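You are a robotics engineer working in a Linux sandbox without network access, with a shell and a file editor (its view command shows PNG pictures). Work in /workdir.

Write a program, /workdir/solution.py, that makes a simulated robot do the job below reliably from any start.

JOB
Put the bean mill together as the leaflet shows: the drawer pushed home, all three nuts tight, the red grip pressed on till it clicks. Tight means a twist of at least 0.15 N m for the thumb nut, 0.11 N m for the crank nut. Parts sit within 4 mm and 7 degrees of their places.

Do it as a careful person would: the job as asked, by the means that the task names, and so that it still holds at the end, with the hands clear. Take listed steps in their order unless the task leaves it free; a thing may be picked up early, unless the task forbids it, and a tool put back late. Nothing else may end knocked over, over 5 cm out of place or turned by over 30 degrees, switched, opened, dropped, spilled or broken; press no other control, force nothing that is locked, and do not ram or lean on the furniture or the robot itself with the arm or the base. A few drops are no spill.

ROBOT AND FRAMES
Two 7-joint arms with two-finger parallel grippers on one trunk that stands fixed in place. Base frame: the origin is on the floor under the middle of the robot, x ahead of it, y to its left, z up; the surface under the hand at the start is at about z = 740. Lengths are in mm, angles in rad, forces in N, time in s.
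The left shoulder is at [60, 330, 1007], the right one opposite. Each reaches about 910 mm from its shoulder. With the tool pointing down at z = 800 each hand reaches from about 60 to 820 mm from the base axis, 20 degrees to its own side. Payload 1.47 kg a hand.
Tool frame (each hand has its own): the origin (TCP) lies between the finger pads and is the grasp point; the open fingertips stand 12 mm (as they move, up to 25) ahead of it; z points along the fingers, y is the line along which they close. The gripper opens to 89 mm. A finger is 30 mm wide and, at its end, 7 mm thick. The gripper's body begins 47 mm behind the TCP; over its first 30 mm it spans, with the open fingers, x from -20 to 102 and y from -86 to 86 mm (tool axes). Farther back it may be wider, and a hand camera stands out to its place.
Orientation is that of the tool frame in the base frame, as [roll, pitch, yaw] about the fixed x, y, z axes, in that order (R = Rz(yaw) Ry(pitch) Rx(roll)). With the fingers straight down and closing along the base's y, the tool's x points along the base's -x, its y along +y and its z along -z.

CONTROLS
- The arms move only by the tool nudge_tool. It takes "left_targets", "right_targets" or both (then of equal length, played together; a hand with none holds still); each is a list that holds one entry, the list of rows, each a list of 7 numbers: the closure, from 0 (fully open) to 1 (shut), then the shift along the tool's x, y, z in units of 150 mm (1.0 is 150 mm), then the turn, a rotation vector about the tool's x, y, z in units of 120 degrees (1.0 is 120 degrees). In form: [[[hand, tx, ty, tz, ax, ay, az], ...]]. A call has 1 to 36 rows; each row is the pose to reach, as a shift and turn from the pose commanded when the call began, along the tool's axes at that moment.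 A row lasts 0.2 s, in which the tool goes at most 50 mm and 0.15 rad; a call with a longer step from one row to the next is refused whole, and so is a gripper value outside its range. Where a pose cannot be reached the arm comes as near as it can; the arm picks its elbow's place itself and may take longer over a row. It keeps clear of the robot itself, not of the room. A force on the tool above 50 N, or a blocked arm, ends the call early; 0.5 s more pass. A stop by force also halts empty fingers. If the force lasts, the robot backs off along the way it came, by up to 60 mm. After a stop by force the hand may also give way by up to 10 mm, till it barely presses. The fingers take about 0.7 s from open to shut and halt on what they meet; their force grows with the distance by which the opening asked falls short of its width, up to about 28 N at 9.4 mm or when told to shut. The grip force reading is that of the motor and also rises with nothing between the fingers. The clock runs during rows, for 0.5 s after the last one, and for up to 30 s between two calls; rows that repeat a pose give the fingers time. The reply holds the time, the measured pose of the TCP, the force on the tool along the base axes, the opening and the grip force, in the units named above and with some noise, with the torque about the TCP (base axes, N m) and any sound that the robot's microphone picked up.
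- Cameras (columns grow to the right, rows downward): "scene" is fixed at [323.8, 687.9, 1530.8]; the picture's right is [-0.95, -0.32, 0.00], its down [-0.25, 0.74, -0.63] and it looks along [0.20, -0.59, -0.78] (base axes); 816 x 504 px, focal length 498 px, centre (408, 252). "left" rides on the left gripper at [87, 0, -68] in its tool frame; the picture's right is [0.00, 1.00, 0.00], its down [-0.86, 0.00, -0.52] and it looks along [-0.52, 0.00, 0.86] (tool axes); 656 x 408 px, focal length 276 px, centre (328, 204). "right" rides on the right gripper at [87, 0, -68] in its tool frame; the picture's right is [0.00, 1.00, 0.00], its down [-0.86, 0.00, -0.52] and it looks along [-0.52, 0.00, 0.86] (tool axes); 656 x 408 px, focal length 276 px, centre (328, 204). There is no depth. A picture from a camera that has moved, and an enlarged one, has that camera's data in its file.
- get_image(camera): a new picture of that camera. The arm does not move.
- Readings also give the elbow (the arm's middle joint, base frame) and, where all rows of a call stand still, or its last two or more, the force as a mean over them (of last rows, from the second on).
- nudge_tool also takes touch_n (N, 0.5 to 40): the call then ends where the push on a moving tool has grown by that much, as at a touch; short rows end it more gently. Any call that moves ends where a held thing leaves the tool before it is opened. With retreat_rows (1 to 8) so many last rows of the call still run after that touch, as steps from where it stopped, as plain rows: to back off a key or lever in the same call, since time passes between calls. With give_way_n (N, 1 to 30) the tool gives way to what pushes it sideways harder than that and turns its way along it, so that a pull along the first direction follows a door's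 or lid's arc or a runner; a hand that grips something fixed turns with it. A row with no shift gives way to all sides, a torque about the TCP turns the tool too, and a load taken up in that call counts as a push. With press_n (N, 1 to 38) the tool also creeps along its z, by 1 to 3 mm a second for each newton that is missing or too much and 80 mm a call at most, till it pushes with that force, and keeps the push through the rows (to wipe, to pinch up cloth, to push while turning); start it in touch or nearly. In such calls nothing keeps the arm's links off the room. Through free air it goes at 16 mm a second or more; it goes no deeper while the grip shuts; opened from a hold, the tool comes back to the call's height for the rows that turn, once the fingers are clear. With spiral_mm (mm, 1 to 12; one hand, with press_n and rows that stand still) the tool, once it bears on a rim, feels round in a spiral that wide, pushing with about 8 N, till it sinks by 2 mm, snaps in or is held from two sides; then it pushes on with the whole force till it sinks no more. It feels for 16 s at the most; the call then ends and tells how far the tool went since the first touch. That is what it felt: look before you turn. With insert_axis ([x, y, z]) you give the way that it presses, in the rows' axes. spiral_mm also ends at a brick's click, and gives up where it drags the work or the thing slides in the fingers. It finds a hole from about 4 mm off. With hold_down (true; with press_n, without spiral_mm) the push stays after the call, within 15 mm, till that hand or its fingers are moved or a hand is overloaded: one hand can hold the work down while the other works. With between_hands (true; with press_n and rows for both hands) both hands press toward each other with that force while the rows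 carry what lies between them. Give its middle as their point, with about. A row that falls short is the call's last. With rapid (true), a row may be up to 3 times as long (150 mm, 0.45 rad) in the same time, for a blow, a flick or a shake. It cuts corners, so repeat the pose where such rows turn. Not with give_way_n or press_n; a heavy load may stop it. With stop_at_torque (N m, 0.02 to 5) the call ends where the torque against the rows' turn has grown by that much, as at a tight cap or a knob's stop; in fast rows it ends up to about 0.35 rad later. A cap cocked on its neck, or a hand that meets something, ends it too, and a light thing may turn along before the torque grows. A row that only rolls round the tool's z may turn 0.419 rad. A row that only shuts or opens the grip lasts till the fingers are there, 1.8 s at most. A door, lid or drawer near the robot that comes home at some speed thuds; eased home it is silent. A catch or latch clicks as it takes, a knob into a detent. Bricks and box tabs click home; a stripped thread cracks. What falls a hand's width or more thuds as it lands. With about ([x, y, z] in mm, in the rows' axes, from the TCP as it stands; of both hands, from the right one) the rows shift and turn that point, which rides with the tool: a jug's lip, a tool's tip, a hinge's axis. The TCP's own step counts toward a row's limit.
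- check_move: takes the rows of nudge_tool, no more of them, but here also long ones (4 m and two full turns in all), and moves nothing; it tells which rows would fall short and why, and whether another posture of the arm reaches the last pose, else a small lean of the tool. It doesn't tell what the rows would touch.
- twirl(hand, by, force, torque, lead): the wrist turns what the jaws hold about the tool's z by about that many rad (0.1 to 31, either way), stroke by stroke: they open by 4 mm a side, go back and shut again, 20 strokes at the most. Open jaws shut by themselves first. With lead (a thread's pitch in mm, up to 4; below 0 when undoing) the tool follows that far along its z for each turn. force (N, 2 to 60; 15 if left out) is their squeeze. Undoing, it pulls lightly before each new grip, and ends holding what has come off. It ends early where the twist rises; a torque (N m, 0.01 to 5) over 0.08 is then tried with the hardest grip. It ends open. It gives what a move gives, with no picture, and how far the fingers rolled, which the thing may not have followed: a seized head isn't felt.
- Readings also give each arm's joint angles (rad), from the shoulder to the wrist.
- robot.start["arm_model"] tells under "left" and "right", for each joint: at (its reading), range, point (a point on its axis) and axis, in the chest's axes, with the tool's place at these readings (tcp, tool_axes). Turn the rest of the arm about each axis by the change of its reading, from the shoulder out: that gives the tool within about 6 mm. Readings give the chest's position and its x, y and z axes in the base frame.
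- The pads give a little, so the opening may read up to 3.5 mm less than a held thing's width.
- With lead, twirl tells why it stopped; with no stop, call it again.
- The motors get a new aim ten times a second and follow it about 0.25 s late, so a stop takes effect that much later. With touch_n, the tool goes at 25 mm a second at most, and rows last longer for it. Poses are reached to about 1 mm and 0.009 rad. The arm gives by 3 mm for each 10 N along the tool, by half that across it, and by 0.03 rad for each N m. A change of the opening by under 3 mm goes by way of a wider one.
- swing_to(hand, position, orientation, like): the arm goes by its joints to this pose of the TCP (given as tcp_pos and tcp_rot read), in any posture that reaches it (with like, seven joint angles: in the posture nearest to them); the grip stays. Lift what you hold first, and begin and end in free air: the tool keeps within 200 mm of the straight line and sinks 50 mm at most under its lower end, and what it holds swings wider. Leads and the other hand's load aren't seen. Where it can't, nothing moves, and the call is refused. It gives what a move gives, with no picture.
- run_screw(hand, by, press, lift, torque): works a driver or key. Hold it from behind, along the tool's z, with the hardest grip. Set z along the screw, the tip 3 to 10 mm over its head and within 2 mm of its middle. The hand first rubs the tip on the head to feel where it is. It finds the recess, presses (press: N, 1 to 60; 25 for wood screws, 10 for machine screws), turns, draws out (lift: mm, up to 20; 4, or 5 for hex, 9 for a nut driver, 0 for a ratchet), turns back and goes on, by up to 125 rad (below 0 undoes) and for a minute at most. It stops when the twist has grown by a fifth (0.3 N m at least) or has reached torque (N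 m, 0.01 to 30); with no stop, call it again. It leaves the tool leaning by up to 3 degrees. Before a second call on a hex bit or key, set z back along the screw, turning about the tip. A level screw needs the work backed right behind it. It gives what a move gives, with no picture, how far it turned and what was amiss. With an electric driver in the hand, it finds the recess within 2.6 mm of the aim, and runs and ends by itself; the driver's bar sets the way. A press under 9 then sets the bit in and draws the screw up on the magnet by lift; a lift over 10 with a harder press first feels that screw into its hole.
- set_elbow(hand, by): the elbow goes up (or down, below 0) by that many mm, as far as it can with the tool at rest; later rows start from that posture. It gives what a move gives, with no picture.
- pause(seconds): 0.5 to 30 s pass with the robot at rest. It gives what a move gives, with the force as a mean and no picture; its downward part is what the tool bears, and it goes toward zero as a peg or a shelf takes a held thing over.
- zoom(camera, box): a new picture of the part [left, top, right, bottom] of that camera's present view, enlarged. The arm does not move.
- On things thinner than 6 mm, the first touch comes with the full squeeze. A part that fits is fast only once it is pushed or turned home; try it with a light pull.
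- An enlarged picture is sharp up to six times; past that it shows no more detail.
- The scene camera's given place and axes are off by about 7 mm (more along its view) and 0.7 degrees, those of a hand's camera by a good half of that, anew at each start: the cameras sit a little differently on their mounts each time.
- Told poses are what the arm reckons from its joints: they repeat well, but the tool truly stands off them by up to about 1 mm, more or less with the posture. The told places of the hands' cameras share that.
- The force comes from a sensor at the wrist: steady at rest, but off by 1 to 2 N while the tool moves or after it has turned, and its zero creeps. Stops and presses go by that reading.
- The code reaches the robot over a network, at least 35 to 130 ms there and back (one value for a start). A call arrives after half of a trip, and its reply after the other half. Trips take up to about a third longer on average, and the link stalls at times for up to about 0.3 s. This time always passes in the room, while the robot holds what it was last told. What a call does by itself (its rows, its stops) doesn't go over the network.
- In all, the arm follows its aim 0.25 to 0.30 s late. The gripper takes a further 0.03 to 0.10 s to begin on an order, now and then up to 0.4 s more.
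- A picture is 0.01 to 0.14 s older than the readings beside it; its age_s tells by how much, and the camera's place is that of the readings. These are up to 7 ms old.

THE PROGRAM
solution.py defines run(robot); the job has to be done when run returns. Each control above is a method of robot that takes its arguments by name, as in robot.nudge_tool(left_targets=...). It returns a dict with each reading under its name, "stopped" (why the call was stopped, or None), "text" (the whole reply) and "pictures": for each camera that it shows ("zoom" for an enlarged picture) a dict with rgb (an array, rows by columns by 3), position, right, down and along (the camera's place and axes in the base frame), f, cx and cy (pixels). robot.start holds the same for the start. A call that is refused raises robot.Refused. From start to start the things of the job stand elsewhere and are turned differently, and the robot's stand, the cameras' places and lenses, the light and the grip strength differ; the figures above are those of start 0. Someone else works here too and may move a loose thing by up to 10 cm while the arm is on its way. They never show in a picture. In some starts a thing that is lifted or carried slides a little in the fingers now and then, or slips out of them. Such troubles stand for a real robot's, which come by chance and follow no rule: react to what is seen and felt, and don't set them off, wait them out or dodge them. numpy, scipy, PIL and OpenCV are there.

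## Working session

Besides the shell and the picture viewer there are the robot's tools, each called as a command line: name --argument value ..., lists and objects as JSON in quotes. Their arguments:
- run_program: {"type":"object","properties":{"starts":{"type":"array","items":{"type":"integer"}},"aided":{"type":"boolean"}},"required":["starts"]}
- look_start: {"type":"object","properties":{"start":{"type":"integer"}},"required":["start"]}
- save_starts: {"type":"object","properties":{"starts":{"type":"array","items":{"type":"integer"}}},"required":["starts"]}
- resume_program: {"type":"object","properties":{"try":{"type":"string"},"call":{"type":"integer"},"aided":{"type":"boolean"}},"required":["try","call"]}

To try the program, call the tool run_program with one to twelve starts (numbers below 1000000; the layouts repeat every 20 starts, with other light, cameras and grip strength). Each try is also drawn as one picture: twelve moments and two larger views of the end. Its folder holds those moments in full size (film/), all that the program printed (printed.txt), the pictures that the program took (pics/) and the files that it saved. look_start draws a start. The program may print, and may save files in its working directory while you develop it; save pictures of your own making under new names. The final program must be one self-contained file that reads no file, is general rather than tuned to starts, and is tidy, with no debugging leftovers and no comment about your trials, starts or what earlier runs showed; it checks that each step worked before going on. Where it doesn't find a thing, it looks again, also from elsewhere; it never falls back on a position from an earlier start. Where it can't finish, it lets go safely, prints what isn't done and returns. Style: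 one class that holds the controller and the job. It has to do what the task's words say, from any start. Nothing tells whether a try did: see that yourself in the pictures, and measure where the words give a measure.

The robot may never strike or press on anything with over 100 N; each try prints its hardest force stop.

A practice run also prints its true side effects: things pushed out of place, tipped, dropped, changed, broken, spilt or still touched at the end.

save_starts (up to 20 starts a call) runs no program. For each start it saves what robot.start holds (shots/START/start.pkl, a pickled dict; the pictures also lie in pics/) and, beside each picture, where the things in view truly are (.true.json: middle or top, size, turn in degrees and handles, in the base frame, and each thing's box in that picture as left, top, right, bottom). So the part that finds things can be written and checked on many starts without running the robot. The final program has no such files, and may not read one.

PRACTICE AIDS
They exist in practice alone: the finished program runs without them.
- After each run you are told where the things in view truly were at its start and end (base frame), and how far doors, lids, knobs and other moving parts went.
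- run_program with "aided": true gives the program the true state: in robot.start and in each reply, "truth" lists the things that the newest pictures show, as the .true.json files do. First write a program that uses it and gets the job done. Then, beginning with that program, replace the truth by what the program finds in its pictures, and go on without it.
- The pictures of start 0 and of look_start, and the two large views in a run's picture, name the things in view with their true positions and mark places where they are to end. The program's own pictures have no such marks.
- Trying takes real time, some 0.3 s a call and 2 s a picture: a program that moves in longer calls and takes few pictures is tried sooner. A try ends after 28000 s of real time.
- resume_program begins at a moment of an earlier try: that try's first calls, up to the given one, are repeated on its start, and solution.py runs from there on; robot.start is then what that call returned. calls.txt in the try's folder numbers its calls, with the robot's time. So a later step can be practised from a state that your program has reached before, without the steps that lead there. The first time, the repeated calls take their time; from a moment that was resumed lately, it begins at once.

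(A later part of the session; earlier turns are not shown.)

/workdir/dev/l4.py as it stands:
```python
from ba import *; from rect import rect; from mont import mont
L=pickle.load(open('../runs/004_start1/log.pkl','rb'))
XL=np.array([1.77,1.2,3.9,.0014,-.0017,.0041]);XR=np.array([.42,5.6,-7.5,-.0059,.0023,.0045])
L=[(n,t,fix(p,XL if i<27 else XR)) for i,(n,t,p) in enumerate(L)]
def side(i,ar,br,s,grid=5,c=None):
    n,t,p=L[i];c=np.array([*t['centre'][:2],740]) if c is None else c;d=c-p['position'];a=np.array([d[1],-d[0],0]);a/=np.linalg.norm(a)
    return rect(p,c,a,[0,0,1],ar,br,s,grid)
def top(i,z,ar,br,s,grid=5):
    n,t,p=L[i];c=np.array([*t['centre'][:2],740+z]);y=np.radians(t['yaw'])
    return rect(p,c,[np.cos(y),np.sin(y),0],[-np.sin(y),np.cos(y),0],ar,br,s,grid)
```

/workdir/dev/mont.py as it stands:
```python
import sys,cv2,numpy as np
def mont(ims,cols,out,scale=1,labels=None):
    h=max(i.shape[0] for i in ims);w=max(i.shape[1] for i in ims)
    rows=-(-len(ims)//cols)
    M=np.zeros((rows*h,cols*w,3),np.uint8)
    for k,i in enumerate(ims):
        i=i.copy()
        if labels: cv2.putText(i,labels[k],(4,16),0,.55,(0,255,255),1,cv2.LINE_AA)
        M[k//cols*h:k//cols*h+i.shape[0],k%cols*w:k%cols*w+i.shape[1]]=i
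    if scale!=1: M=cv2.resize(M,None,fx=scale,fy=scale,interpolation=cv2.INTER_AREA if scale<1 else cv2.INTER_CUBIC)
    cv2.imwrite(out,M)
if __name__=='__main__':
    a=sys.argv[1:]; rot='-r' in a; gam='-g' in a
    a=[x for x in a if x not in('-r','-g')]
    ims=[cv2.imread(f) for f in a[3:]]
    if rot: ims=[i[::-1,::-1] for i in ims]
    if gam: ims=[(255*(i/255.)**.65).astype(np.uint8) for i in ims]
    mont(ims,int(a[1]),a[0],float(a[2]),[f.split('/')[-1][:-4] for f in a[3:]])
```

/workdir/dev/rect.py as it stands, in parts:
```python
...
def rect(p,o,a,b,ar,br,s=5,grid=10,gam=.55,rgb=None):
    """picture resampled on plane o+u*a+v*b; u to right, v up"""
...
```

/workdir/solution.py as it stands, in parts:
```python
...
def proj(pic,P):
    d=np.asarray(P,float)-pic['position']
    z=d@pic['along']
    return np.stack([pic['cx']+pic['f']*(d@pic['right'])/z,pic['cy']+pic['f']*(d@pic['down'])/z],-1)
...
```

View /workdir/pics/m.png

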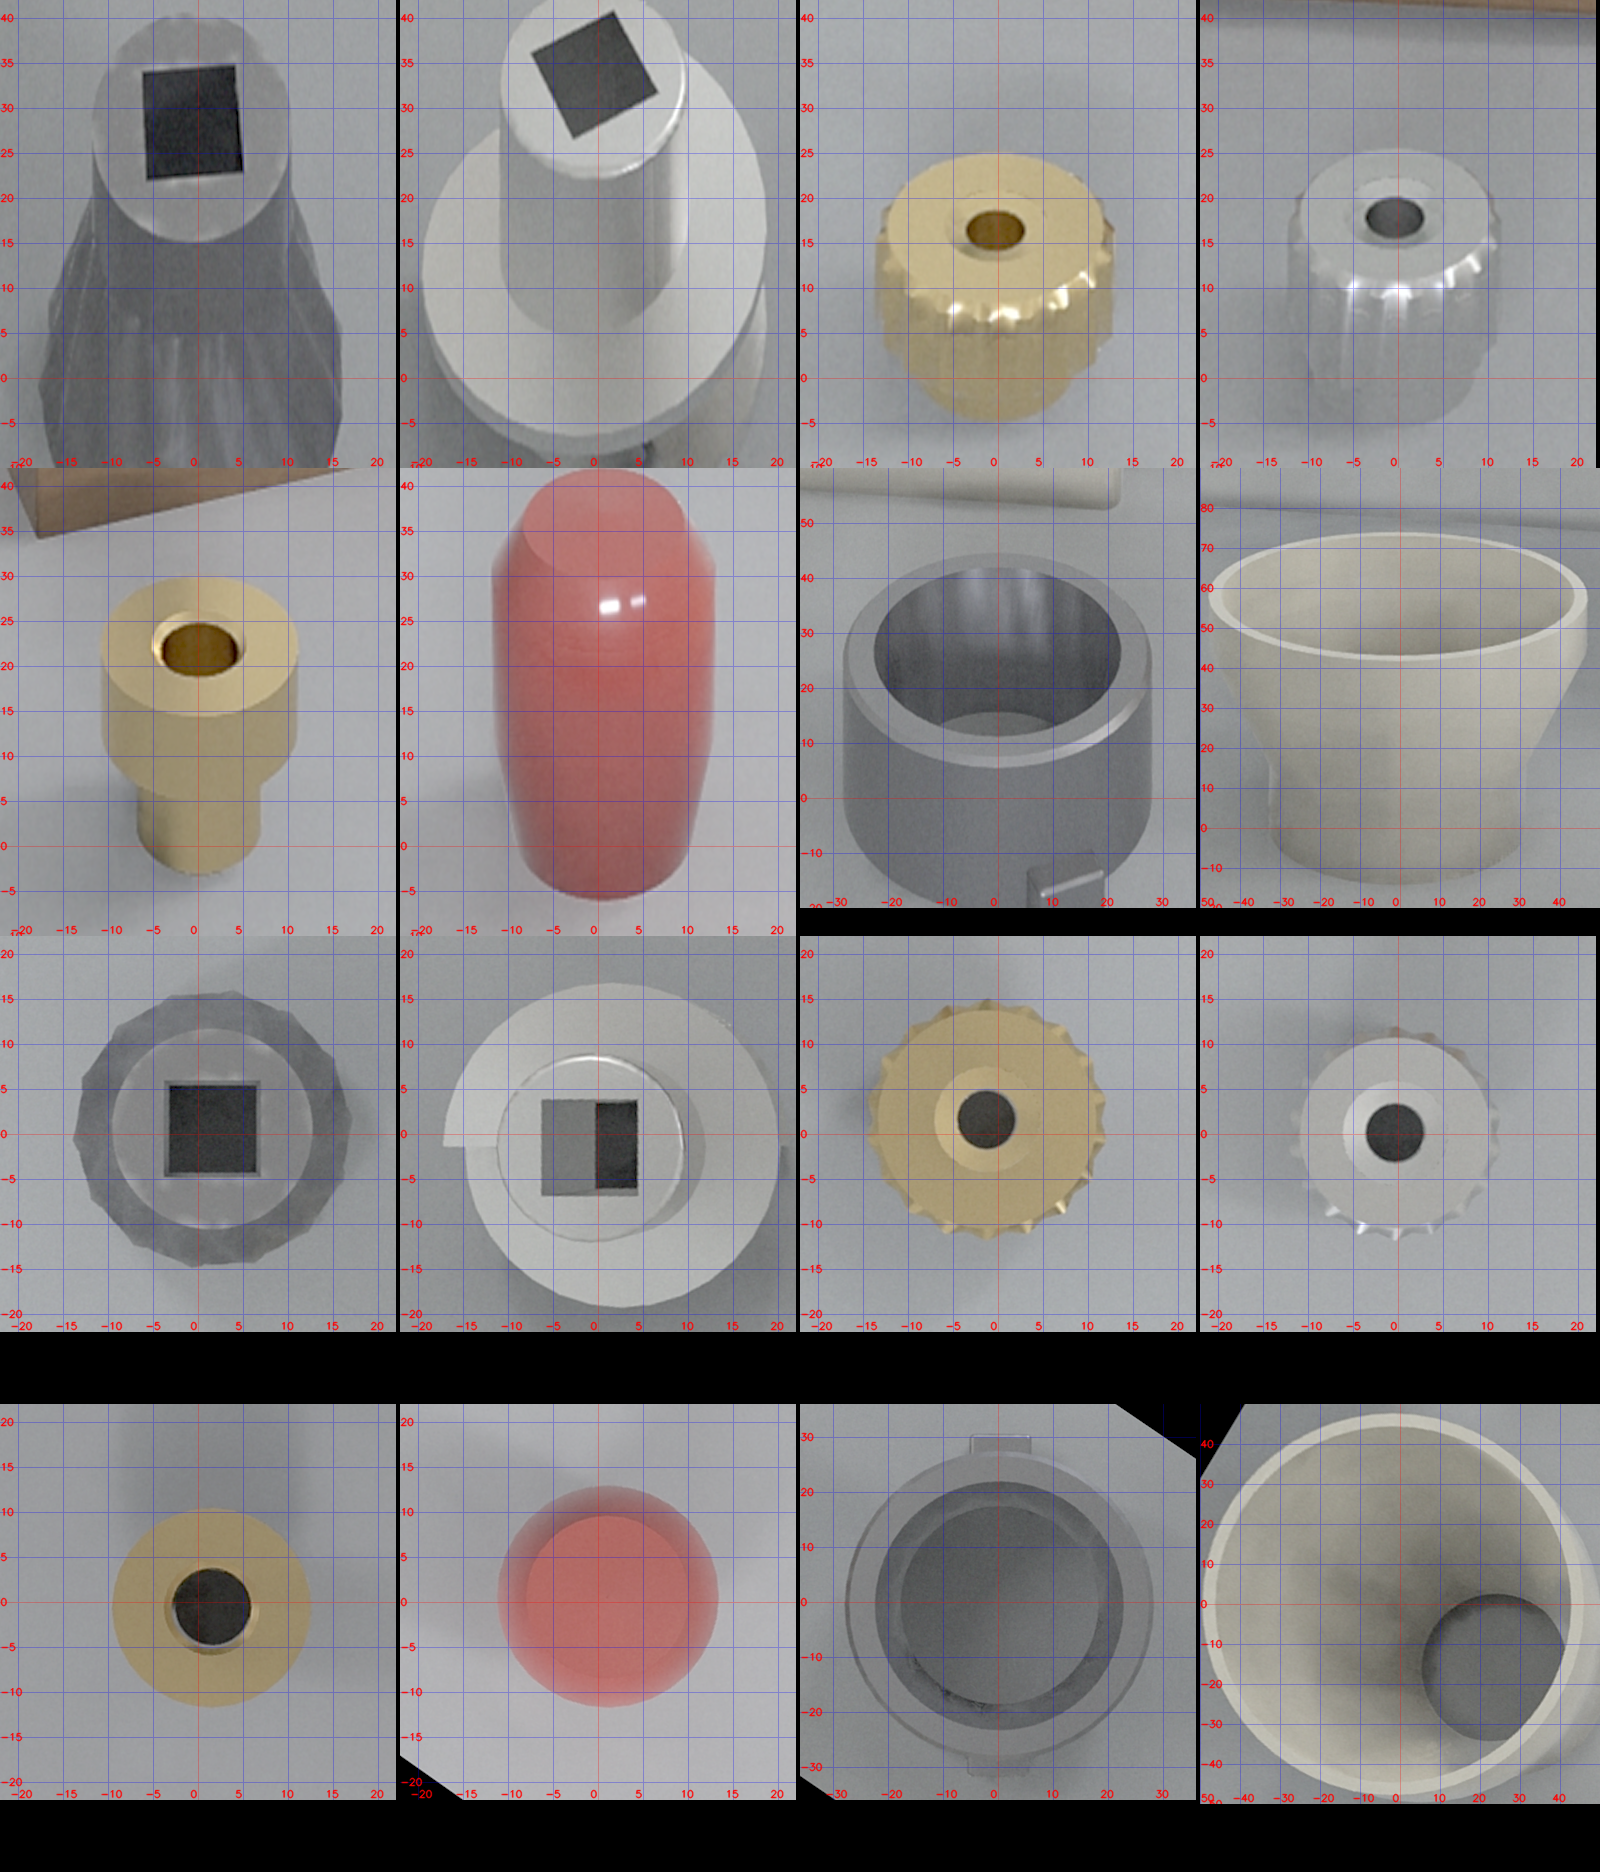

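View /workdir/pics/m2.png

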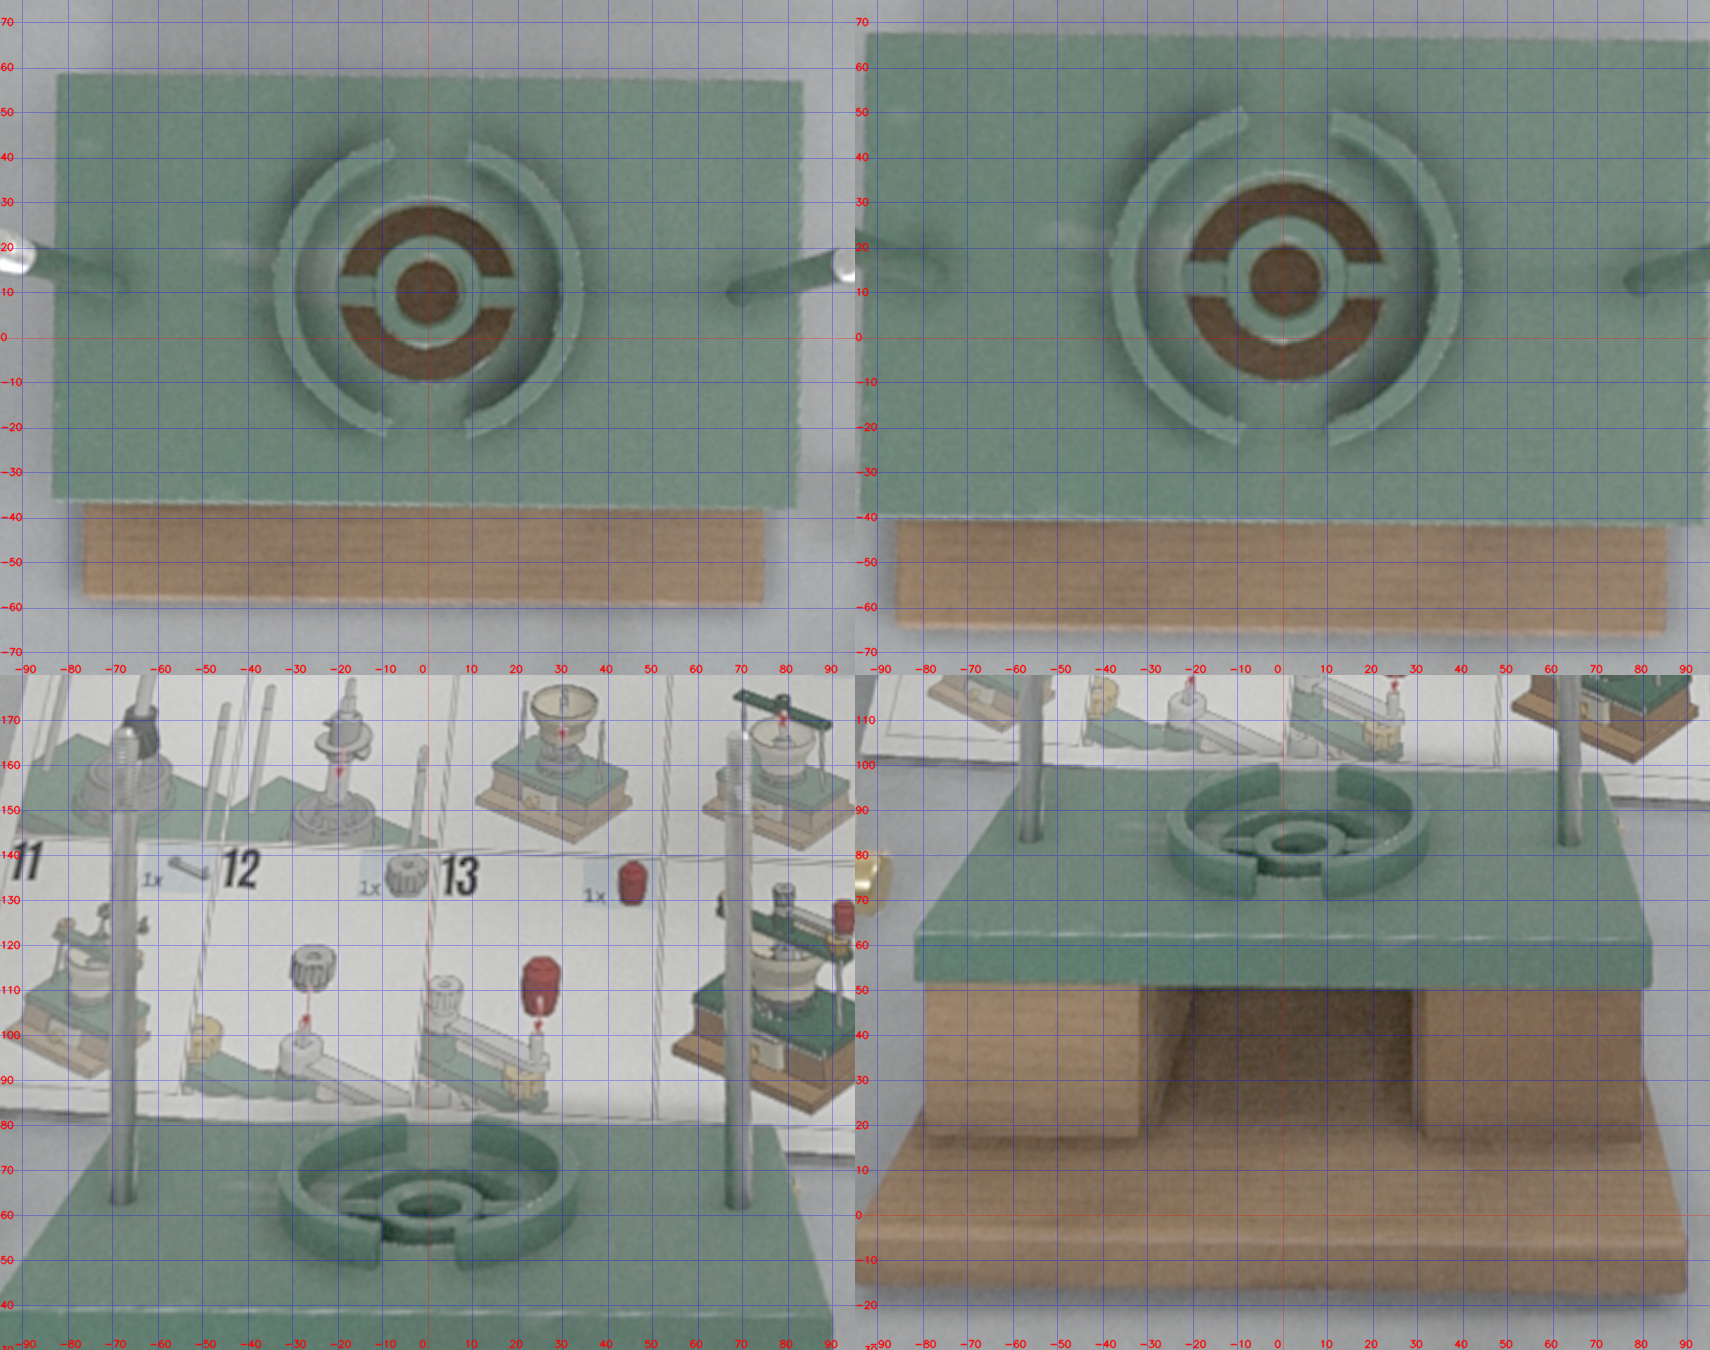

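```bash
cd /workdir/dev; python3 - <<'E'
from l4 import *
def vert(i,ang,off,ar,br,s,grid=5,c=None):
    n,t,p=L[i];y=np.radians(t['yaw']+ang);a=np.array([np.cos(y),np.sin(y),0]);b=np.array([-a[1],a[0],0]);c=np.array([*t['centre'][:2],740])
    return rect(p,c+off*b,a,[0,0,1],ar,br,s,grid)
ims=[top(33,10,(-90,90),(-20,20),4.5,10),vert(34,0,11,(-90,90),(-10,45),4.5,10),top(36,8,(-54,54),(-16,16),7.5),vert(38,0,0,(-54,54),(-10,30),7.5),top(3,32,(-35,35),(-60,60),6,10).transpose(1,0,2).copy(),vert(5,90,0,(-60,60),(-10,45),6,10)]
A=np.vstack([np.pad(i,((0,4),(0,820-i.shape[1]),(0,0))) for i in ims])
ims=[side(32,(-15,15),(15,160),9,5),top(31,24,(-30,80),(-35,35),2.45,10)]
B=np.vstack([np.pad(i,((0,4),(0,280-i.shape[1]),(0,0))) for i in ims])
cv2.imwrite('../pics/m.png',np.hstack([A,np.pad(B,((0,len(A)-len(B)),(0,0),(0,0)))]))
E
```

```text
(no output)
```

View /workdir/pics/m.png

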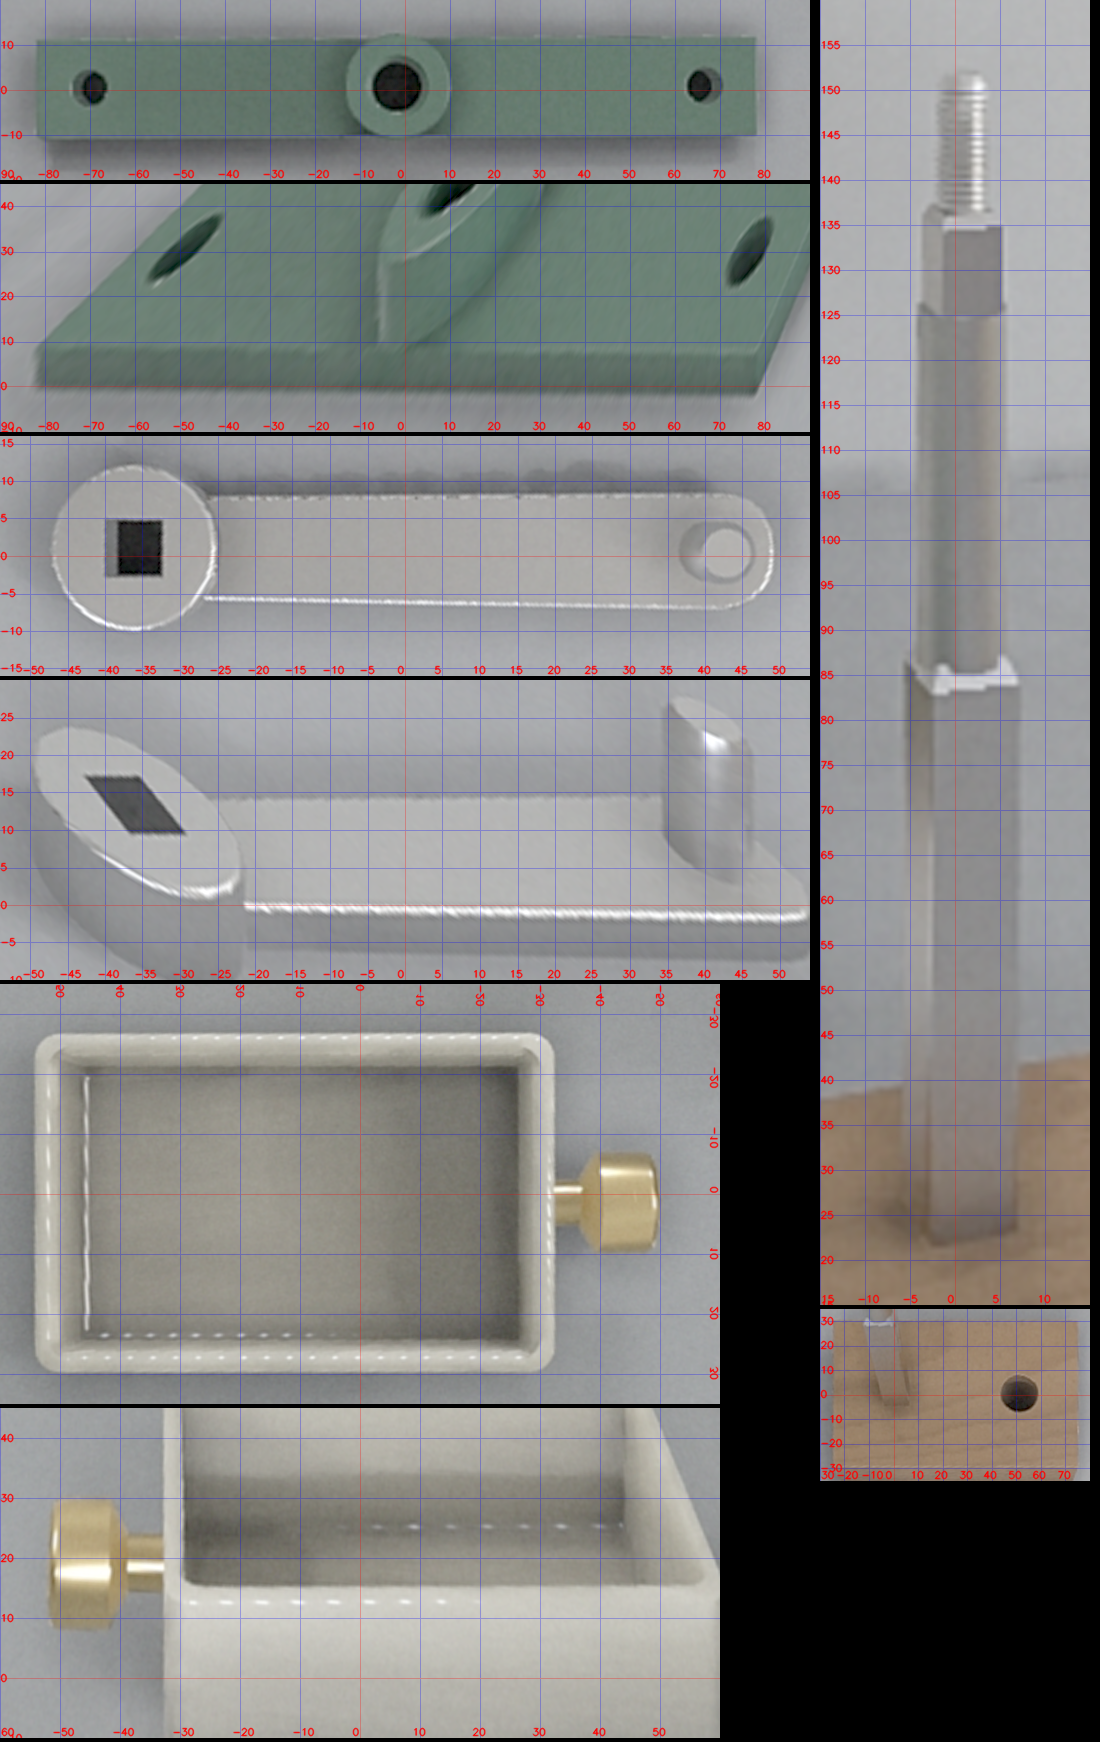

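```bash
cd /workdir; mkdir -p src; cat > src/a_geom.py <<'E'
"""Assembles the bean mill with two arms.

Lengths are in mm and angles in rad. A pose is a 4 x 4 matrix. The parts are found, measured and
checked by fitting the edges of their shapes to pictures from the hand cameras.
"""
from types import SimpleNamespace

import cv2
import numpy as np
from scipy.spatial import cKDTree
from scipy.spatial.transform import Rotation

PI = np.pi
HANDS = ("left", "right")


# ---------------------------------------------------------------------------------------- poses

def at(x=0.0, y=0.0, z=0.0, yaw=0.0):
    """Upright pose at a place."""
    c, s = np.cos(yaw), np.sin(yaw)
    return np.array([[c, -s, 0, x], [s, c, 0, y], [0, 0, 1, z], [0, 0, 0, 1]], float)


def turn(x=0.0, y=0.0, z=0.0):
    """Pure turn by a rotation vector."""
    pose = np.eye(4)
    pose[:3, :3] = Rotation.from_rotvec([x, y, z]).as_matrix()
    return pose


def inverse(pose):
    return np.linalg.inv(pose)


def carry(pose, points):
    """Points given in a pose's frame, in the frame above it."""
    return np.asarray(points, float) @ pose[:3, :3].T + pose[:3, 3]


def raised(pose, height):
    return at(z=height) @ pose


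def nudged(pose, shift, spin=(0, 0, 0)):
    """Pose shifted and turned about its own origin, along the axes of the frame above it."""
    moved = turn(*spin) @ pose
    moved[:3, 3] = pose[:3, 3] + shift
    return moved


def difference(start, end):
    """Shift and rotation vector that lead from one pose to another."""
    return end[:3, 3] - start[:3, 3], Rotation.from_matrix(end[:3, :3] @ start[:3, :3].T).as_rotvec()


def yaw_of(pose):
    return np.arctan2(pose[1, 0], pose[0, 0])


def lean_of(pose):
    return np.arccos(np.clip(pose[2, 2], -1, 1))


def wrapped(angle, period=2 * PI):
    return (angle + period / 2) % period - period / 2


def length(vectors):
    return np.linalg.norm(vectors, axis=-1)


def unit(vectors):
    return vectors / (length(vectors)[..., None] + 1e-12)


DOWN = turn(y=PI)


# --------------------------------------------------------------------------------------- shapes

def box(x0, x1, y0, y1, z0, z1):
    return SimpleNamespace(profile=None, pose=np.eye(4), low=np.minimum([x0, y0, z0], [x1, y1, z1]),
                           high=np.maximum([x0, y0, z0], [x1, y1, z1]))


def lathe(outside, inside=(), pose=np.eye(4), outlined=True):
    """Solid of revolution. Both profiles list (radius, height) from the bottom up."""
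    inside = list(inside) or [(0, outside[0][1]), (0, outside[-1][1])]
    profile = np.array(list(outside) + inside[::-1] + [outside[0]], float)
    return SimpleNamespace(profile=profile, pose=pose, outside=np.array(outside if outlined else [], float))


def arc(radius, z, x=0.0, start=0.0, end=2 * PI, rise=0.0):
    share = np.linspace(0, 1, 181)
    angle = start + share * (end - start)
    return np.c_[x + radius * np.cos(angle), radius * np.sin(angle), z + rise * share]


def rectangle(x0, x1, y0, y1, z, corner=0.5):
    """The four sides of a level rectangle, without its corners."""
    return ([[(x0 + corner, y, z), (x1 - corner, y, z)] for y in (y0, y1)]
            + [[(x, y0 + corner, z), (x, y1 - corner, z)] for x in (x0, x1)])


def square(side, z):
    return rectangle(-side / 2, side / 2, -side / 2, side / 2, z)


def uprights(x0, x1, y0, y1, z0, z1):
    return [[(x, y, z0), (x, y, z1)] for x in (x0, x1) for y in (y0, y1)]


def along_curves(curves, step):
    """Evenly spaced points on polylines, with their tangents."""
    points, tangents = [np.empty((0, 3))], [np.empty((0, 3))]
    for curve in curves:
        curve = np.asarray(curve, float)
        run = np.r_[0, np.cumsum(length(np.diff(curve, axis=0)))]
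        count = max(1, round(run[-1] / step))
        spots = (np.arange(count) + 0.5) * run[-1] / count
        piece = np.searchsorted(run, spots) - 1
        tangents.append(unit(curve[piece + 1] - curve[piece]))
        points.append(curve[piece] + tangents[-1] * (spots - run[piece])[:, None])
    return np.vstack(points), np.vstack(tangents)


def surface(solid, step):
    """Points spread over the surface of a solid."""
    if solid.profile is None:
        ticks = [np.linspace(a, b, int((b - a) / step) + 2) for a, b in zip(solid.low, solid.high)]
        grid = np.stack(np.meshgrid(*ticks), -1).reshape(-1, 3)
        return grid[((grid == solid.low) | (grid == solid.high)).any(1)]
    rings = []
    for a, b in zip(solid.profile, solid.profile[1:]):
        for radius, z in np.linspace(a, b, int(length(b - a) / step) + 1, endpoint=False):
            angle = np.linspace(0, 2 * PI, int(2 * PI * radius / step) + 3, endpoint=False)
            rings.append(np.c_[radius * np.cos(angle), radius * np.sin(angle), np.full(len(angle), z)])
    return carry(solid.pose, np.vstack(rings))


def shape(solids, edges, step, marks=(), colour=None, symmetry=0.0):
    """A thing's solids and sharp edges. Marks are edges that count threefold.

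    The symmetry is the least turn about z that leaves the thing as it is, 0 for a round one.
    """
    plain, marked = along_curves(edges, step), along_curves(marks, step / 3)
    cloud = np.vstack([surface(solid, 4.0) for solid in solids])
    middle = (cloud.min(0) + cloud.max(0)) / 2
    return SimpleNamespace(solids=solids, step=step, colour=colour, symmetry=symmetry, cloud=cloud,
                           points=np.vstack([plain[0], marked[0]]), tangents=np.vstack([plain[1], marked[1]]),
                           middle=middle, radius=length(cloud - middle).max(), height=cloud[:, 2].max())


def outline(solid, eye):
    """The lines on a solid of revolution that form its outline as seen from a point."""
    x, y, z = carry(inverse(solid.pose), eye)
    lines = []
    for (r0, z0), (r1, z1) in zip(solid.outside, solid.outside[1:]):
        if z1 - z0 > 2:
            cosine = (r0 + (z - z0) * (r1 - r0) / (z1 - z0)) / (np.hypot(x, y) + 1e-9)
            for side in (-1, 1) if abs(cosine) < 0.95 else ():
                angle = np.arctan2(y, x) + side * np.arccos(cosine)
                lines.append(carry(solid.pose @ at(yaw=angle), [(r0, 0, z0), (r1, 0, z1)]))
    return lines


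def hides(solid, points, eye, slack=0.7):
    """Which points a solid hides from the eye."""
    local = inverse(solid.pose)
    points, eye = carry(local, points), carry(local, eye)
    far, rays = length(eye - points), unit(eye - points) + 1e-9
    if solid.profile is None:
        a, b = (solid.low + 0.05 - points) / rays, (solid.high - 0.05 - points) / rays
        return np.maximum(np.minimum(a, b).max(1), slack) < np.minimum(np.maximum(a, b).min(1), far)
    hidden = np.zeros(len(points), bool)
    for (r0, z0), (r1, z1) in zip(solid.profile, solid.profile[1:]):
        if z0 == z1:
            run = (z0 - points[:, 2]) / rays[:, 2]
            radius = length(points[:, :2] + run[:, None] * rays[:, :2])
            hidden |= (run > slack) & (run < far) & ((radius - r0) * (radius - r1) < 0)
        elif r0 or r1:
            slope = (r1 - r0) / (z1 - z0)
            radius, growth = r0 + slope * (points[:, 2] - z0), slope * rays[:, 2]
            a = (rays[:, :2] ** 2).sum(1) - growth ** 2
            b = (points[:, :2] * rays[:, :2]).sum(1) - radius * growth
            root = b * b - a * ((points[:, :2] ** 2).sum(1) - radius ** 2)
            for sign in (-1, 1):
                run = (sign * np.sqrt(np.abs(root)) - b) / a
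                z = points[:, 2] + run * rays[:, 2]
                hidden |= (root > 0) & (run > slack) & (run < far) & ((z - z0) * (z - z1) < 0)
    return hidden


def in_sight(points, eye, things):
    """Which points none of the (shape, pose) things hides from the eye."""
    seen = np.ones(len(points), bool)
    rays = unit(points - eye)
    for form, pose in things:
        near = seen & (length(np.cross(carry(pose, form.middle) - eye, rays)) < form.radius + 1)
        if near.any():
            local = inverse(pose)
            spots, origin = carry(local, points[near]), carry(local, eye)
            seen[near] = ~np.any([hides(solid, spots, origin) for solid in form.solids], axis=0)
    return seen


def visible_edges(form, pose, eye, others=()):
    """Edge points and tangents of a shape, in its own frame, that can be seen from the eye."""
    local_eye = carry(inverse(pose), eye)
    rims = [line for solid in form.solids if solid.profile is not None for line in outline(solid, local_eye)]
    rim_points, rim_tangents = along_curves(rims, form.step)
    points, tangents = np.vstack([form.points, rim_points]), np.vstack([form.tangents, rim_tangents])
    seen = length(np.cross(tangents, unit(local_eye - points))) > 0.3
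    seen &= in_sight(carry(pose, points), eye, [(form, pose), *others])
    return points[seen], tangents[seen]


E
cat > src/b_parts.py <<'E'
# ------------------------------------------------------------------------------------ the parts

POST = 68.0
CRANK_ARM = 78.0
KNOB = at(0, -43, 19) @ turn(x=PI / 2)


def nut_shape(radius, height, colour):
    body = lathe([(9, 0), (9, 5), (radius, 5), (radius, height - 1), (radius - 0.5, height)],
                 [(3.2, 0), (3.2, height - 1), (5.8, height)])
    return shape([body], [arc(radius - 0.5, height), arc(radius, 5), arc(9, 0), arc(5.8, height)], 1.5,
                 [arc(3.2, height - 1)], colour)


SHAPES = {
    "stand": shape(
        [box(-85, 85, -75, 55, 0, 14), box(-80, -29, -45, 45, 14, 50), box(29, 80, -45, 45, 14, 50),
         box(-82, 82, -47, 47, 50, 62), lathe([(33.5, 62), (33.5, 70)], [(29, 62), (29, 70)], outlined=False)]
        + [lathe([(3, 62), (3, 166)], pose=at(x)) for x in (-POST, POST)],
        rectangle(-82, 82, -47, 47, 62) + rectangle(-82, 82, -47, 47, 50) + rectangle(-85, 85, -75, 55, 14)
        + rectangle(-85, 85, -75, 55, 0) + [arc(20, 62), arc(11.5, 62)]
        + [arc(r, 70, 0, a - 1.25, a + 1.25) for r in (29, 33.5) for a in (0, PI)],
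        4.0, [arc(7.5, 62)], "green", 2 * PI),
    "block": shape(
        [box(-26, 74, -30, 30, 0, 24)],
        rectangle(-26, 74, -30, 30, 24) + rectangle(-26, 74, -30, 30, 0) + uprights(-26, 74, -30, 30, 0, 24),
        4.0, [arc(7.5, 24, 50)], "wood", 2 * PI),
    "drawer": shape(
        [box(-28, 28, -43, 43, 0, 2.5), box(-28, -25.4, -43, 43, 0, 32), box(25.4, 28, -43, 43, 0, 32),
         box(-28, 28, -43, -40.4, 0, 32), box(-28, 28, 40.4, 43, 0, 32),
         lathe([(4, 0), (4, 6), (9, 9), (9, 19)], pose=KNOB)],
        rectangle(-28, 28, -43, 43, 32, 4) + rectangle(-25.4, 25.4, -40.4, 40.4, 32, 3)
        + rectangle(-28, 28, -43, 43, 0.5, 4),
        3.0, [carry(KNOB, arc(9, 19))], "cream", 2 * PI),
    "bush": shape(
        [lathe([(6, 0), (7, 1.2), (7, 11), (11, 11), (11, 21)], [(4.3, 0), (4.3, 20), (5.2, 21)])],
        [arc(11, 21), arc(11, 11), arc(7, 1.2)], 1.5, [arc(4.3, 20)], "brass"),
    "ring burr": shape(
        [lathe([(27.8, 0), (27.8, 25), (27, 26)], [(20, 0), (22.4, 26)]),
         box(-6, 6, 27, 33, 0, 7), box(-6, 6, -33, -27, 0, 7)],
        [arc(27.8, 25), arc(22.4, 26), arc(27.8, 0)], 2.5,
        [[(-6, 28 * s, 7), (-6, 33 * s, 7), (6, 33 * s, 7), (6, 28 * s, 7)] for s in (-1, 1)], "dark", PI),
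    "spindle": shape(
        [lathe([(4, 0), (4, 20)]), box(-5, 5, -5, 5, 20, 81), lathe([(4.8, 81), (4.8, 121.5)]),
         box(-3.5, 3.5, -3.5, 3.5, 121.5, 131.5), lathe([(2.9, 131.5), (2.9, 146), (2, 147)])],
        uprights(-5, 5, -5, 5, 20, 81) + uprights(-3.5, 3.5, -3.5, 3.5, 121.5, 131.5), 1.5,
        square(10, 81) + square(10, 20) + square(7, 131.5) + [arc(2, 147)], "steel", PI / 2),
    "cone burr": shape(
        [lathe([(16.8, 0), (11, 18), (11, 28)], [(5.35, 0), (5.35, 28)])],
        [arc(16.8, 0), arc(11, 28)], 1.8, square(10.7, 28), "dark", PI / 2),
    "auger": shape(
        [lathe([(10.3, 0), (10.3, 32)], [(5.35, 0), (5.35, 32)]), lathe([(18.5, 1), (18.5, 8)], outlined=False)],
        [arc(10.3, 31.7), arc(19, 22, 0, PI, -PI, -13)], 1.8, square(10.7, 32), "steel", PI / 2),
    "hopper": shape(
        [lathe([(32, 0), (32, 12), (47, 46), (47, 58)], [(28.5, 0), (28.5, 6), (22, 6), (22, 9), (44, 47), (44, 58)])],
        [arc(47, 58), arc(44, 58), arc(32, 0), arc(22, 7)], 3.5, (), "cream"),
    "bridge": shape(
        [box(-80, 80, -11, 11, 0, 8), lathe([(10.5, 8), (10.5, 30)], [(5.3, 8), (5.3, 29), (6.3, 30)])],
        rectangle(-80, 80, -11, 11, 8) + rectangle(-80, 80, -11, 11, 0), 3.5,
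        [arc(10.5, 30), arc(5.3, 29), arc(3.9, 8, -POST), arc(3.9, 8, POST)], "green", PI),
    "thumb nut": nut_shape(12.7, 15, "brass"),
    "crank": shape(
        [lathe([(11, 0), (11, 12)], [(3.8, 0), (3.8, 12)]), box(9, 84, -7, 7, 0, 6),
         lathe([(3.8, 6), (3.8, 23), (2.8, 24)], pose=at(CRANK_ARM))],
        [arc(11, 12), arc(11, 0), arc(7.5, 6, CRANK_ARM, -PI / 2, PI / 2), arc(2.8, 24, CRANK_ARM)]
        + [[(10, 7 * s, z), (CRANK_ARM, 7.5 * s, z)] for s in (-1, 1) for z in (0, 6)],
        2.0, square(7.6, 12), "steel", 2 * PI),
    "crank nut": nut_shape(11.2, 17, "steel"),
    "grip": shape(
        [lathe([(9.5, 0), (12.2, 16), (12.4, 28), (9, 34)])], [arc(9, 34), arc(9.5, 0), arc(12.4, 28)], 1.5, (), "red"),
}


# ---------------------------------------------------------------------------------- the gripper

FULLY_OPEN = 88.9


def fingertip(opening):
    """How far the fingertips stand ahead of the TCP: the fingers swing on 55 mm links."""
    return np.sqrt(55 ** 2 - (opening / 2 - 8.985) ** 2) - 29.84


def finger_shape(opening):
    """Both fingers, with the edges that the hand's own camera sees against the background."""
    tip, face = fingertip(opening), opening / 2
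    solids, edges = [], []
    for s in (-1, 1):
        solids += [box(-15, 15, s * face, s * (face + 2), tip - 38, tip - 1),
                   box(-16, 16, s * (face + 2), s * (face + 6), tip - 39, tip),
                   box(-8, 8, s * (face + 6), s * (face + 13), tip - 45, tip - 8)]
        edges += [[(-15, s * face, tip - 34), (-15, s * face, tip - 5)],
                  [(-11, s * face, tip - 1), (11, s * face, tip - 1)],
                  [(8, s * (face + 13), tip - 30), (8, s * (face + 13), tip - 14)],
                  [(16, s * (face + 6), tip - 12), (16, s * (face + 6), tip - 4)]]
    return shape(solids, edges, 0.7)


E
cat > src/c_vision.py <<'E'
# ------------------------------------------------------------------------------------- pictures

def make_view(picture, correction=np.eye(4)):
    """A picture with its camera's pose, as brightness and two boosted colour channels."""
    camera = np.eye(4)
    axes = np.stack([picture["right"], picture["down"], picture["along"]], 1)
    camera[:3, :3], camera[:3, 3] = Rotation.from_matrix(axes).as_matrix(), picture["position"]
    logs = np.log(picture["rgb"].astype(np.float32) + 12)
    channels = logs @ np.array([[1 / 3, 1, 0.5], [1 / 3, -1, 0.5], [1 / 3, 0, -1]], np.float32)
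    return SimpleNamespace(camera=camera @ correction, f=picture["f"], channels=channels, fields={},
                           centre=np.array([picture["cx"], picture["cy"]]) - 0.5,
                           size=np.array(channels.shape[1::-1]))


def project(view, points):
    local = (np.asarray(points, float) - view.camera[:3, 3]) @ view.camera[:3, :3]
    return view.centre + view.f * local[..., :2] / np.maximum(local[..., 2:], 1)


def on_level(view, pixels, z):
    """Where the rays through pixels meet a level plane."""
    flat = (np.asarray(pixels, float) - view.centre) / view.f
    rays = np.concatenate([flat, np.ones_like(flat[..., :1])], -1) @ view.camera[:3, :3].T
    return view.camera[:3, 3] + rays * (z - view.camera[2, 3]) / np.minimum(rays[..., 2:], -1e-3)


def in_frame(view, pixels, border=2):
    return ((pixels >= border) & (pixels < view.size - 1 - border)).all(-1)


def pixels_per_mm(view, point):
    return view.f / max((point - view.camera[:3, 3]) @ view.camera[:3, 2], 30)


def sample(image, pixels):
    """Interpolated values of an image at a 2D array of pixels."""
    return cv2.remap(image, pixels.astype(np.float32), None, cv2.INTER_LINEAR)


def edge_field(view, blur=0.0):
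    """Thin edges as vectors at twice the angle of their normal; all clear edges count about alike."""
    blur = round(2 * blur) / 2
    if 0 not in view.fields:
        smooth = np.dstack([cv2.GaussianBlur(view.channels[..., :1], (0, 0), 1.0),
                            cv2.GaussianBlur(view.channels[..., 1:], (0, 0), 1.5)])
        dx, dy = (cv2.Scharr(smooth, -1, i, 1 - i) / 32 for i in (1, 0))
        field = np.dstack([(dx * dx - dy * dy).sum(2), 2 * (dx * dy).sum(2)])
        power = length(field) + 1e-12
        floor = 12 * np.median(power) + 1e-5
        peak = cv2.dilate(power, np.ones((5, 5), np.uint8))
        weight = (power / peak) ** 2 * peak / (peak + floor) * (0.6 + 0.4 * peak / (peak + 1e-3))
        view.fields[0] = (field * (weight / power)[..., None]).astype(np.float32)
    if blur not in view.fields:
        view.fields[blur] = cv2.GaussianBlur(view.fields[0], (0, 0), blur) * float(np.hypot(1, blur / 0.8))
    return view.fields[blur]


def projected_edges(view, pose, points, tangents):
    """Pixels of edge points, their normals, and those normals at twice their angle."""
    pixels = project(view, carry(pose, points))
    tx, ty = unit(project(view, carry(pose, points + 0.1 * tangents)) - pixels).T
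    return pixels, np.c_[-ty, tx], np.c_[ty * ty - tx * tx, -2 * tx * ty]


def edge_profiles(view, pose, edges, offsets):
    """Strength of like-directed picture edges at offsets (pixels) across each edge point."""
    pixels, normals, doubled = projected_edges(view, pose, *edges)
    spots = pixels[:, None] + offsets[:, None] * normals[:, None]
    sideways = normals[:, None, ::-1] * (1.5, -1.5)
    field = sum(sample(edge_field(view), spots + k * sideways) for k in (-1, 0, 1)) / 3
    return np.maximum(2 * (field * doubled[:, None]).sum(2) - length(field), 0), pixels, normals


def sighted(form, pose, views, others):
    """Each view that shows enough of a shape, with the edges that it shows."""
    result = []
    for view in views:
        points, tangents = visible_edges(form, pose, view.camera[:3, 3], [*others, *getattr(view, "fingers", ())])
        inside = in_frame(view, project(view, carry(pose, points)))
        if inside.sum() >= 8:
            result.append((view, (points[inside], tangents[inside])))
    return result


def agreement(form, pose, views, others=(), tolerance=0.45):
    """How well the pictures show a shape's edges at a pose, from 0 to 1."""
    strengths = [np.zeros(5)]
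    for view, edges in sighted(form, pose, views, others):
        reach = max(1.0, tolerance * pixels_per_mm(view, carry(pose, form.middle)))
        strengths.append(edge_profiles(view, pose, edges, np.linspace(-reach, reach, 15))[0].max(1))
    return float(np.concatenate(strengths).mean())


def fit(form, guess, views, freedom, others=(), reach=2.0):
    """Draws a shape's edges onto those in the pictures and returns its pose.

    The freedom is the expected error of the guess: three shifts and three turns.
    """
    pose, freedom, moved = guess, np.asarray(freedom, float), np.zeros(6)
    for number, width in enumerate(np.geomspace(reach, 0.25, 9)):
        if number % 4 == 0:
            shown = sighted(form, pose, views, others)
        system, pull = np.eye(6), -moved
        for view, edges in shown:
            scale = pixels_per_mm(view, carry(pose, form.middle))
            spread = max(width * scale, 1.2)
            offsets = np.linspace(-2.5 * spread, 2.5 * spread, int(6 * spread) | 1)
            strength, pixels, normals = edge_profiles(view, pose, edges, offsets)
            odds = strength ** 2 * np.exp(-0.5 * (offsets / spread) ** 2)
            miss = odds @ offsets / (odds.sum(1) + 1e-9) / scale
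            steps = [nudged(pose, step[:3], step[3:]) for step in np.diag(freedom) * 0.01]
            slopes = np.stack([((project(view, carry(step, edges[0])) - pixels) * normals).sum(1)
                               for step in steps], 1) / (0.01 * scale)
            weighted = slopes.T * odds.max(1) / (spread / scale + 0.3) ** 2
            system, pull = system + weighted @ slopes, pull + weighted @ miss
        change = np.linalg.solve(system, pull)
        moved = moved + change
        pose = nudged(pose, (change * freedom)[:3], (change * freedom)[3:])
    return pose


def search(form, poses, shifts, views, blur, others=(), count=1):
    """The best matches among some poses, each tried at many shifts: a list of (score, pose)."""
    scores = np.zeros((len(poses), len(shifts)))
    for row, pose in enumerate(poses):
        middle, total = carry(pose, form.middle), 10
        for view, (points, tangents) in sighted(form, pose, views, others):
            skip = len(points) // 160 + 1
            pixels, _, doubled = projected_edges(view, pose, points[::skip], tangents[::skip])
            slide = project(view, middle + shifts) - project(view, middle)
            field = edge_field(view, blur * pixels_per_mm(view, middle))
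            values = sample(field, slide.astype(np.float32)[:, None] + pixels.astype(np.float32))
            scores[row] += values.reshape(len(shifts), -1) @ doubled.astype(np.float32).ravel()
            total += len(pixels)
        scores[row] /= total
    best, matches = scores.max(0), []
    for _ in range(count):
        column = best.argmax()
        matches.append((best[column], nudged(poses[scores[:, column].argmax()], shifts[column])))
        best[length(shifts - shifts[column]) < 4 * blur] = -1
    return matches


def disc(radius, step):
    """Level shifts on a grid, out to a radius."""
    ticks = np.arange(-int(radius / step), int(radius / step) + 1) * step
    grid = np.stack(np.meshgrid(ticks, ticks, [0.0]), -1).reshape(-1, 3)
    return grid[length(grid) <= radius]


E
cat > dev/lib.py <<'E'
import glob,sys,pickle,time,json
sys.path.insert(0,'/workdir/dev')
for _f in sorted(glob.glob('/workdir/src/[a-y]_*.py')):
    pass
exec(compile(''.join(open(f).read() for f in sorted(glob.glob('/workdir/src/[a-y]_*.py'))),'/workdir/solution.py','exec'))
from mont import mont
np.set_printoptions(suppress=True,linewidth=200,precision=2)
def corr(x): return at(*x[:3])@turn(*x[3:6])
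def rgb_of(v):
    M=np.array([[1/3,1,.5],[1/3,-1,.5],[1/3,0,-1]])
    return np.clip(np.exp(v.channels@np.linalg.inv(M))-12,0,255)
def draw(v,things,others=(),crop=None,gam=.6):
    im=(255*(rgb_of(v)[...,::-1]/255.)**gam).astype(np.uint8).copy();P=[]
    for form,pose in things:
        for _,(p,t) in sighted(form,pose,[v],others): P.append(project(v,carry(pose,p)))
    P=np.vstack(P) if P else np.zeros((0,2))
    if crop and len(P):
        c=(P.min(0)+P.max(0))/2;s=crop/((P.max(0)-P.min(0)).max()*1.2+10)
        A=np.array([[s,0,crop/2-s*c[0]],[0,s,crop/2-s*c[1]]]);im=cv2.warpAffine(im,A,(crop,crop),flags=cv2.INTER_CUBIC);P=P*s+A[:,2]
    elif crop: im=cv2.resize(im,(crop,crop*408//656))
    for u,w in P: cv2.circle(im,(int(u*16),int(w*16)),14,(255,0,255),-1,cv2.LINE_AA,4)
    return im[::-1,::-1].copy()
def show(p): return f"{p[:3,3].round(2)} yaw {np.degrees(yaw_of(p)):.1f} lean {np.degrees(lean_of(p)):.1f}"
NAMES={'mill stand':('stand',(0,10)),'meal drawer':('drawer',(0,9.5)),'bearing bush':('bush',(0,0)),'mill spindle':('spindle',(0,0)),'cone burr':('cone burr',(0,0)),'ring burr':('ring burr',(0,0)),'feed auger':('auger',(0,0)),'bean hopper':('hopper',(0,0)),'bearing bridge':('bridge',(0,0)),'mill crank':('crank',(-37,0)),'thumb nut':('thumb nut',(0,0)),'crank nut':('crank nut',(0,0)),'crank grip':('grip',(0,0)),'spindle block':('block',(-24,0))}
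def true_pose(t):
    n,o=NAMES[t['name']];return n,at(*t['centre'][:2],t['foot_top_z'][0],np.radians(t['yaw']))@at(*o)
E
cat > dev/t1.py <<'E'
from lib import *
L=pickle.load(open('../runs/004_start1/log.pkl','rb'))
XL=np.array([1.77,1.2,3.9,.0014,-.0017,.0041]);XR=np.array([.42,5.6,-7.5,-.0059,.0023,.0045])
ims=[]
for i in range(0,42,3):
    V=[make_view(p,corr(XL if i<27 else XR)) for n,t,p in L[i:i+3]]
    n,T=true_pose(L[i][1]);f=SHAPES[n];t0=time.time()
    out=[]
    for k,v in enumerate(V):
        s,P=search(f,[T],disc(5,.7),[v],.7)[0]
        P=fit(f,P,[v],(3,3,0,0,0,.05),reach=1)
        out.append(f"{(P-T)[:2,3].round(1)} {np.degrees(wrapped(yaw_of(P)-yaw_of(T))):.1f} s{s:.2f} a{agreement(f,P,[v]):.2f}")
        if k==1 and i!=18 or k==2 and n in('stand','hopper','spindle'): ims.append(draw(v,[(f,P)],crop=440))
    print(n,*out,round(time.time()-t0,2),sep=' | ')
mont(ims,4,'../pics/m.png')
E
cd dev; python3 t1.py
```

```text
stand | [0.1 0.1] -0.6 s0.55 a0.66 | [ 1.8 -0.8] -1.0 s0.37 a0.47 | [ 2.4 -0.1] -0.8 s0.37 a0.48 | 0.18
drawer | [1.2 1.7] -0.1 s0.62 a0.52 | [0.6 0.4] -0.2 s0.40 a0.38 | [2.8 1.3] -0.4 s0.47 a0.46 | 0.11
cone burr | [0.3 1.5] 0.0 s0.54 a0.55 | [0.8 0.3] 0.0 s0.55 a0.63 | [0.8 0.3] 0.1 s0.55 a0.64 | 0.11
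ring burr | [0.4 0.5] -0.3 s0.51 a0.56 | [ 0.8 -0.4] -0.1 s0.55 a0.60 | [2.2 0.6] 0.1 s0.58 a0.63 | 0.11
auger | [1.1 1.4] -0.4 s0.58 a0.69 | [ 1.8 -0.6] 0.2 s0.56 a0.65 | [4.  1.2] -0.1 s0.35 a0.46 | 0.11
hopper | [1.2 1.4] -0.1 s0.50 a0.54 | [ 1.6 -0.2] -0.0 s0.47 a0.44 | [4.  1.4] -0.0 s0.54 a0.56 | 0.12
thumb nut | [2.1 0.7] -0.0 s0.57 a0.48 | [ 1.8 -1.2] -0.0 s0.55 a0.50 | [ 5.1 -1.2] -0.0 s0.42 a0.46 | 0.1
thumb nut | [2.1 0.1] -0.0 s0.53 a0.48 | [ 1.5 -1. ] 0.0 s0.53 a0.48 | [2.9 0.8] 0.0 s0.49 a0.47 | 0.11
crank nut | [-0.   0.4] -0.1 s0.45 a0.53 | [ 0.  -0.2] -0.1 s0.36 a0.42 | [2.2 0.8] -0.0 s0.33 a0.37 | 0.11
bush | [ 1.5 -0.3] 0.0 s0.79 a0.75 | [1.8 1.1] -0.0 s0.64 a0.63 | [ 2.1 -0.5] -0.0 s0.67 a0.66 | 0.11
spindle | [ 0.7 -1.2] -0.3 s0.30 a0.33 | [ 0.7 -0.8] 1.7 s0.32 a0.37 | [ 0.8 -0.9] 0.5 s0.30 a0.39 | 0.14
bridge | [ 1.8 -0.7] 0.3 s0.52 a0.61 | [ 1.6 -0.4] 0.1 s0.45 a0.52 | [ 2.2 -1.3] 0.5 s0.41 a0.48 | 0.11
crank | [ 1.6 -0.4] -0.3 s0.45 a0.58 | [ 2.  -1.2] -0.3 s0.43 a0.57 | [ 2. -1.] -0.5 s0.42 a0.54 | 0.11
grip | [ 1.  -0.5] -0.0 s0.96 a0.65 | [1.9 0.2] -0.0 s0.84 a0.56 | [ 2.3 -1.1] -0.0 s0.77 a0.58 | 0.1
```

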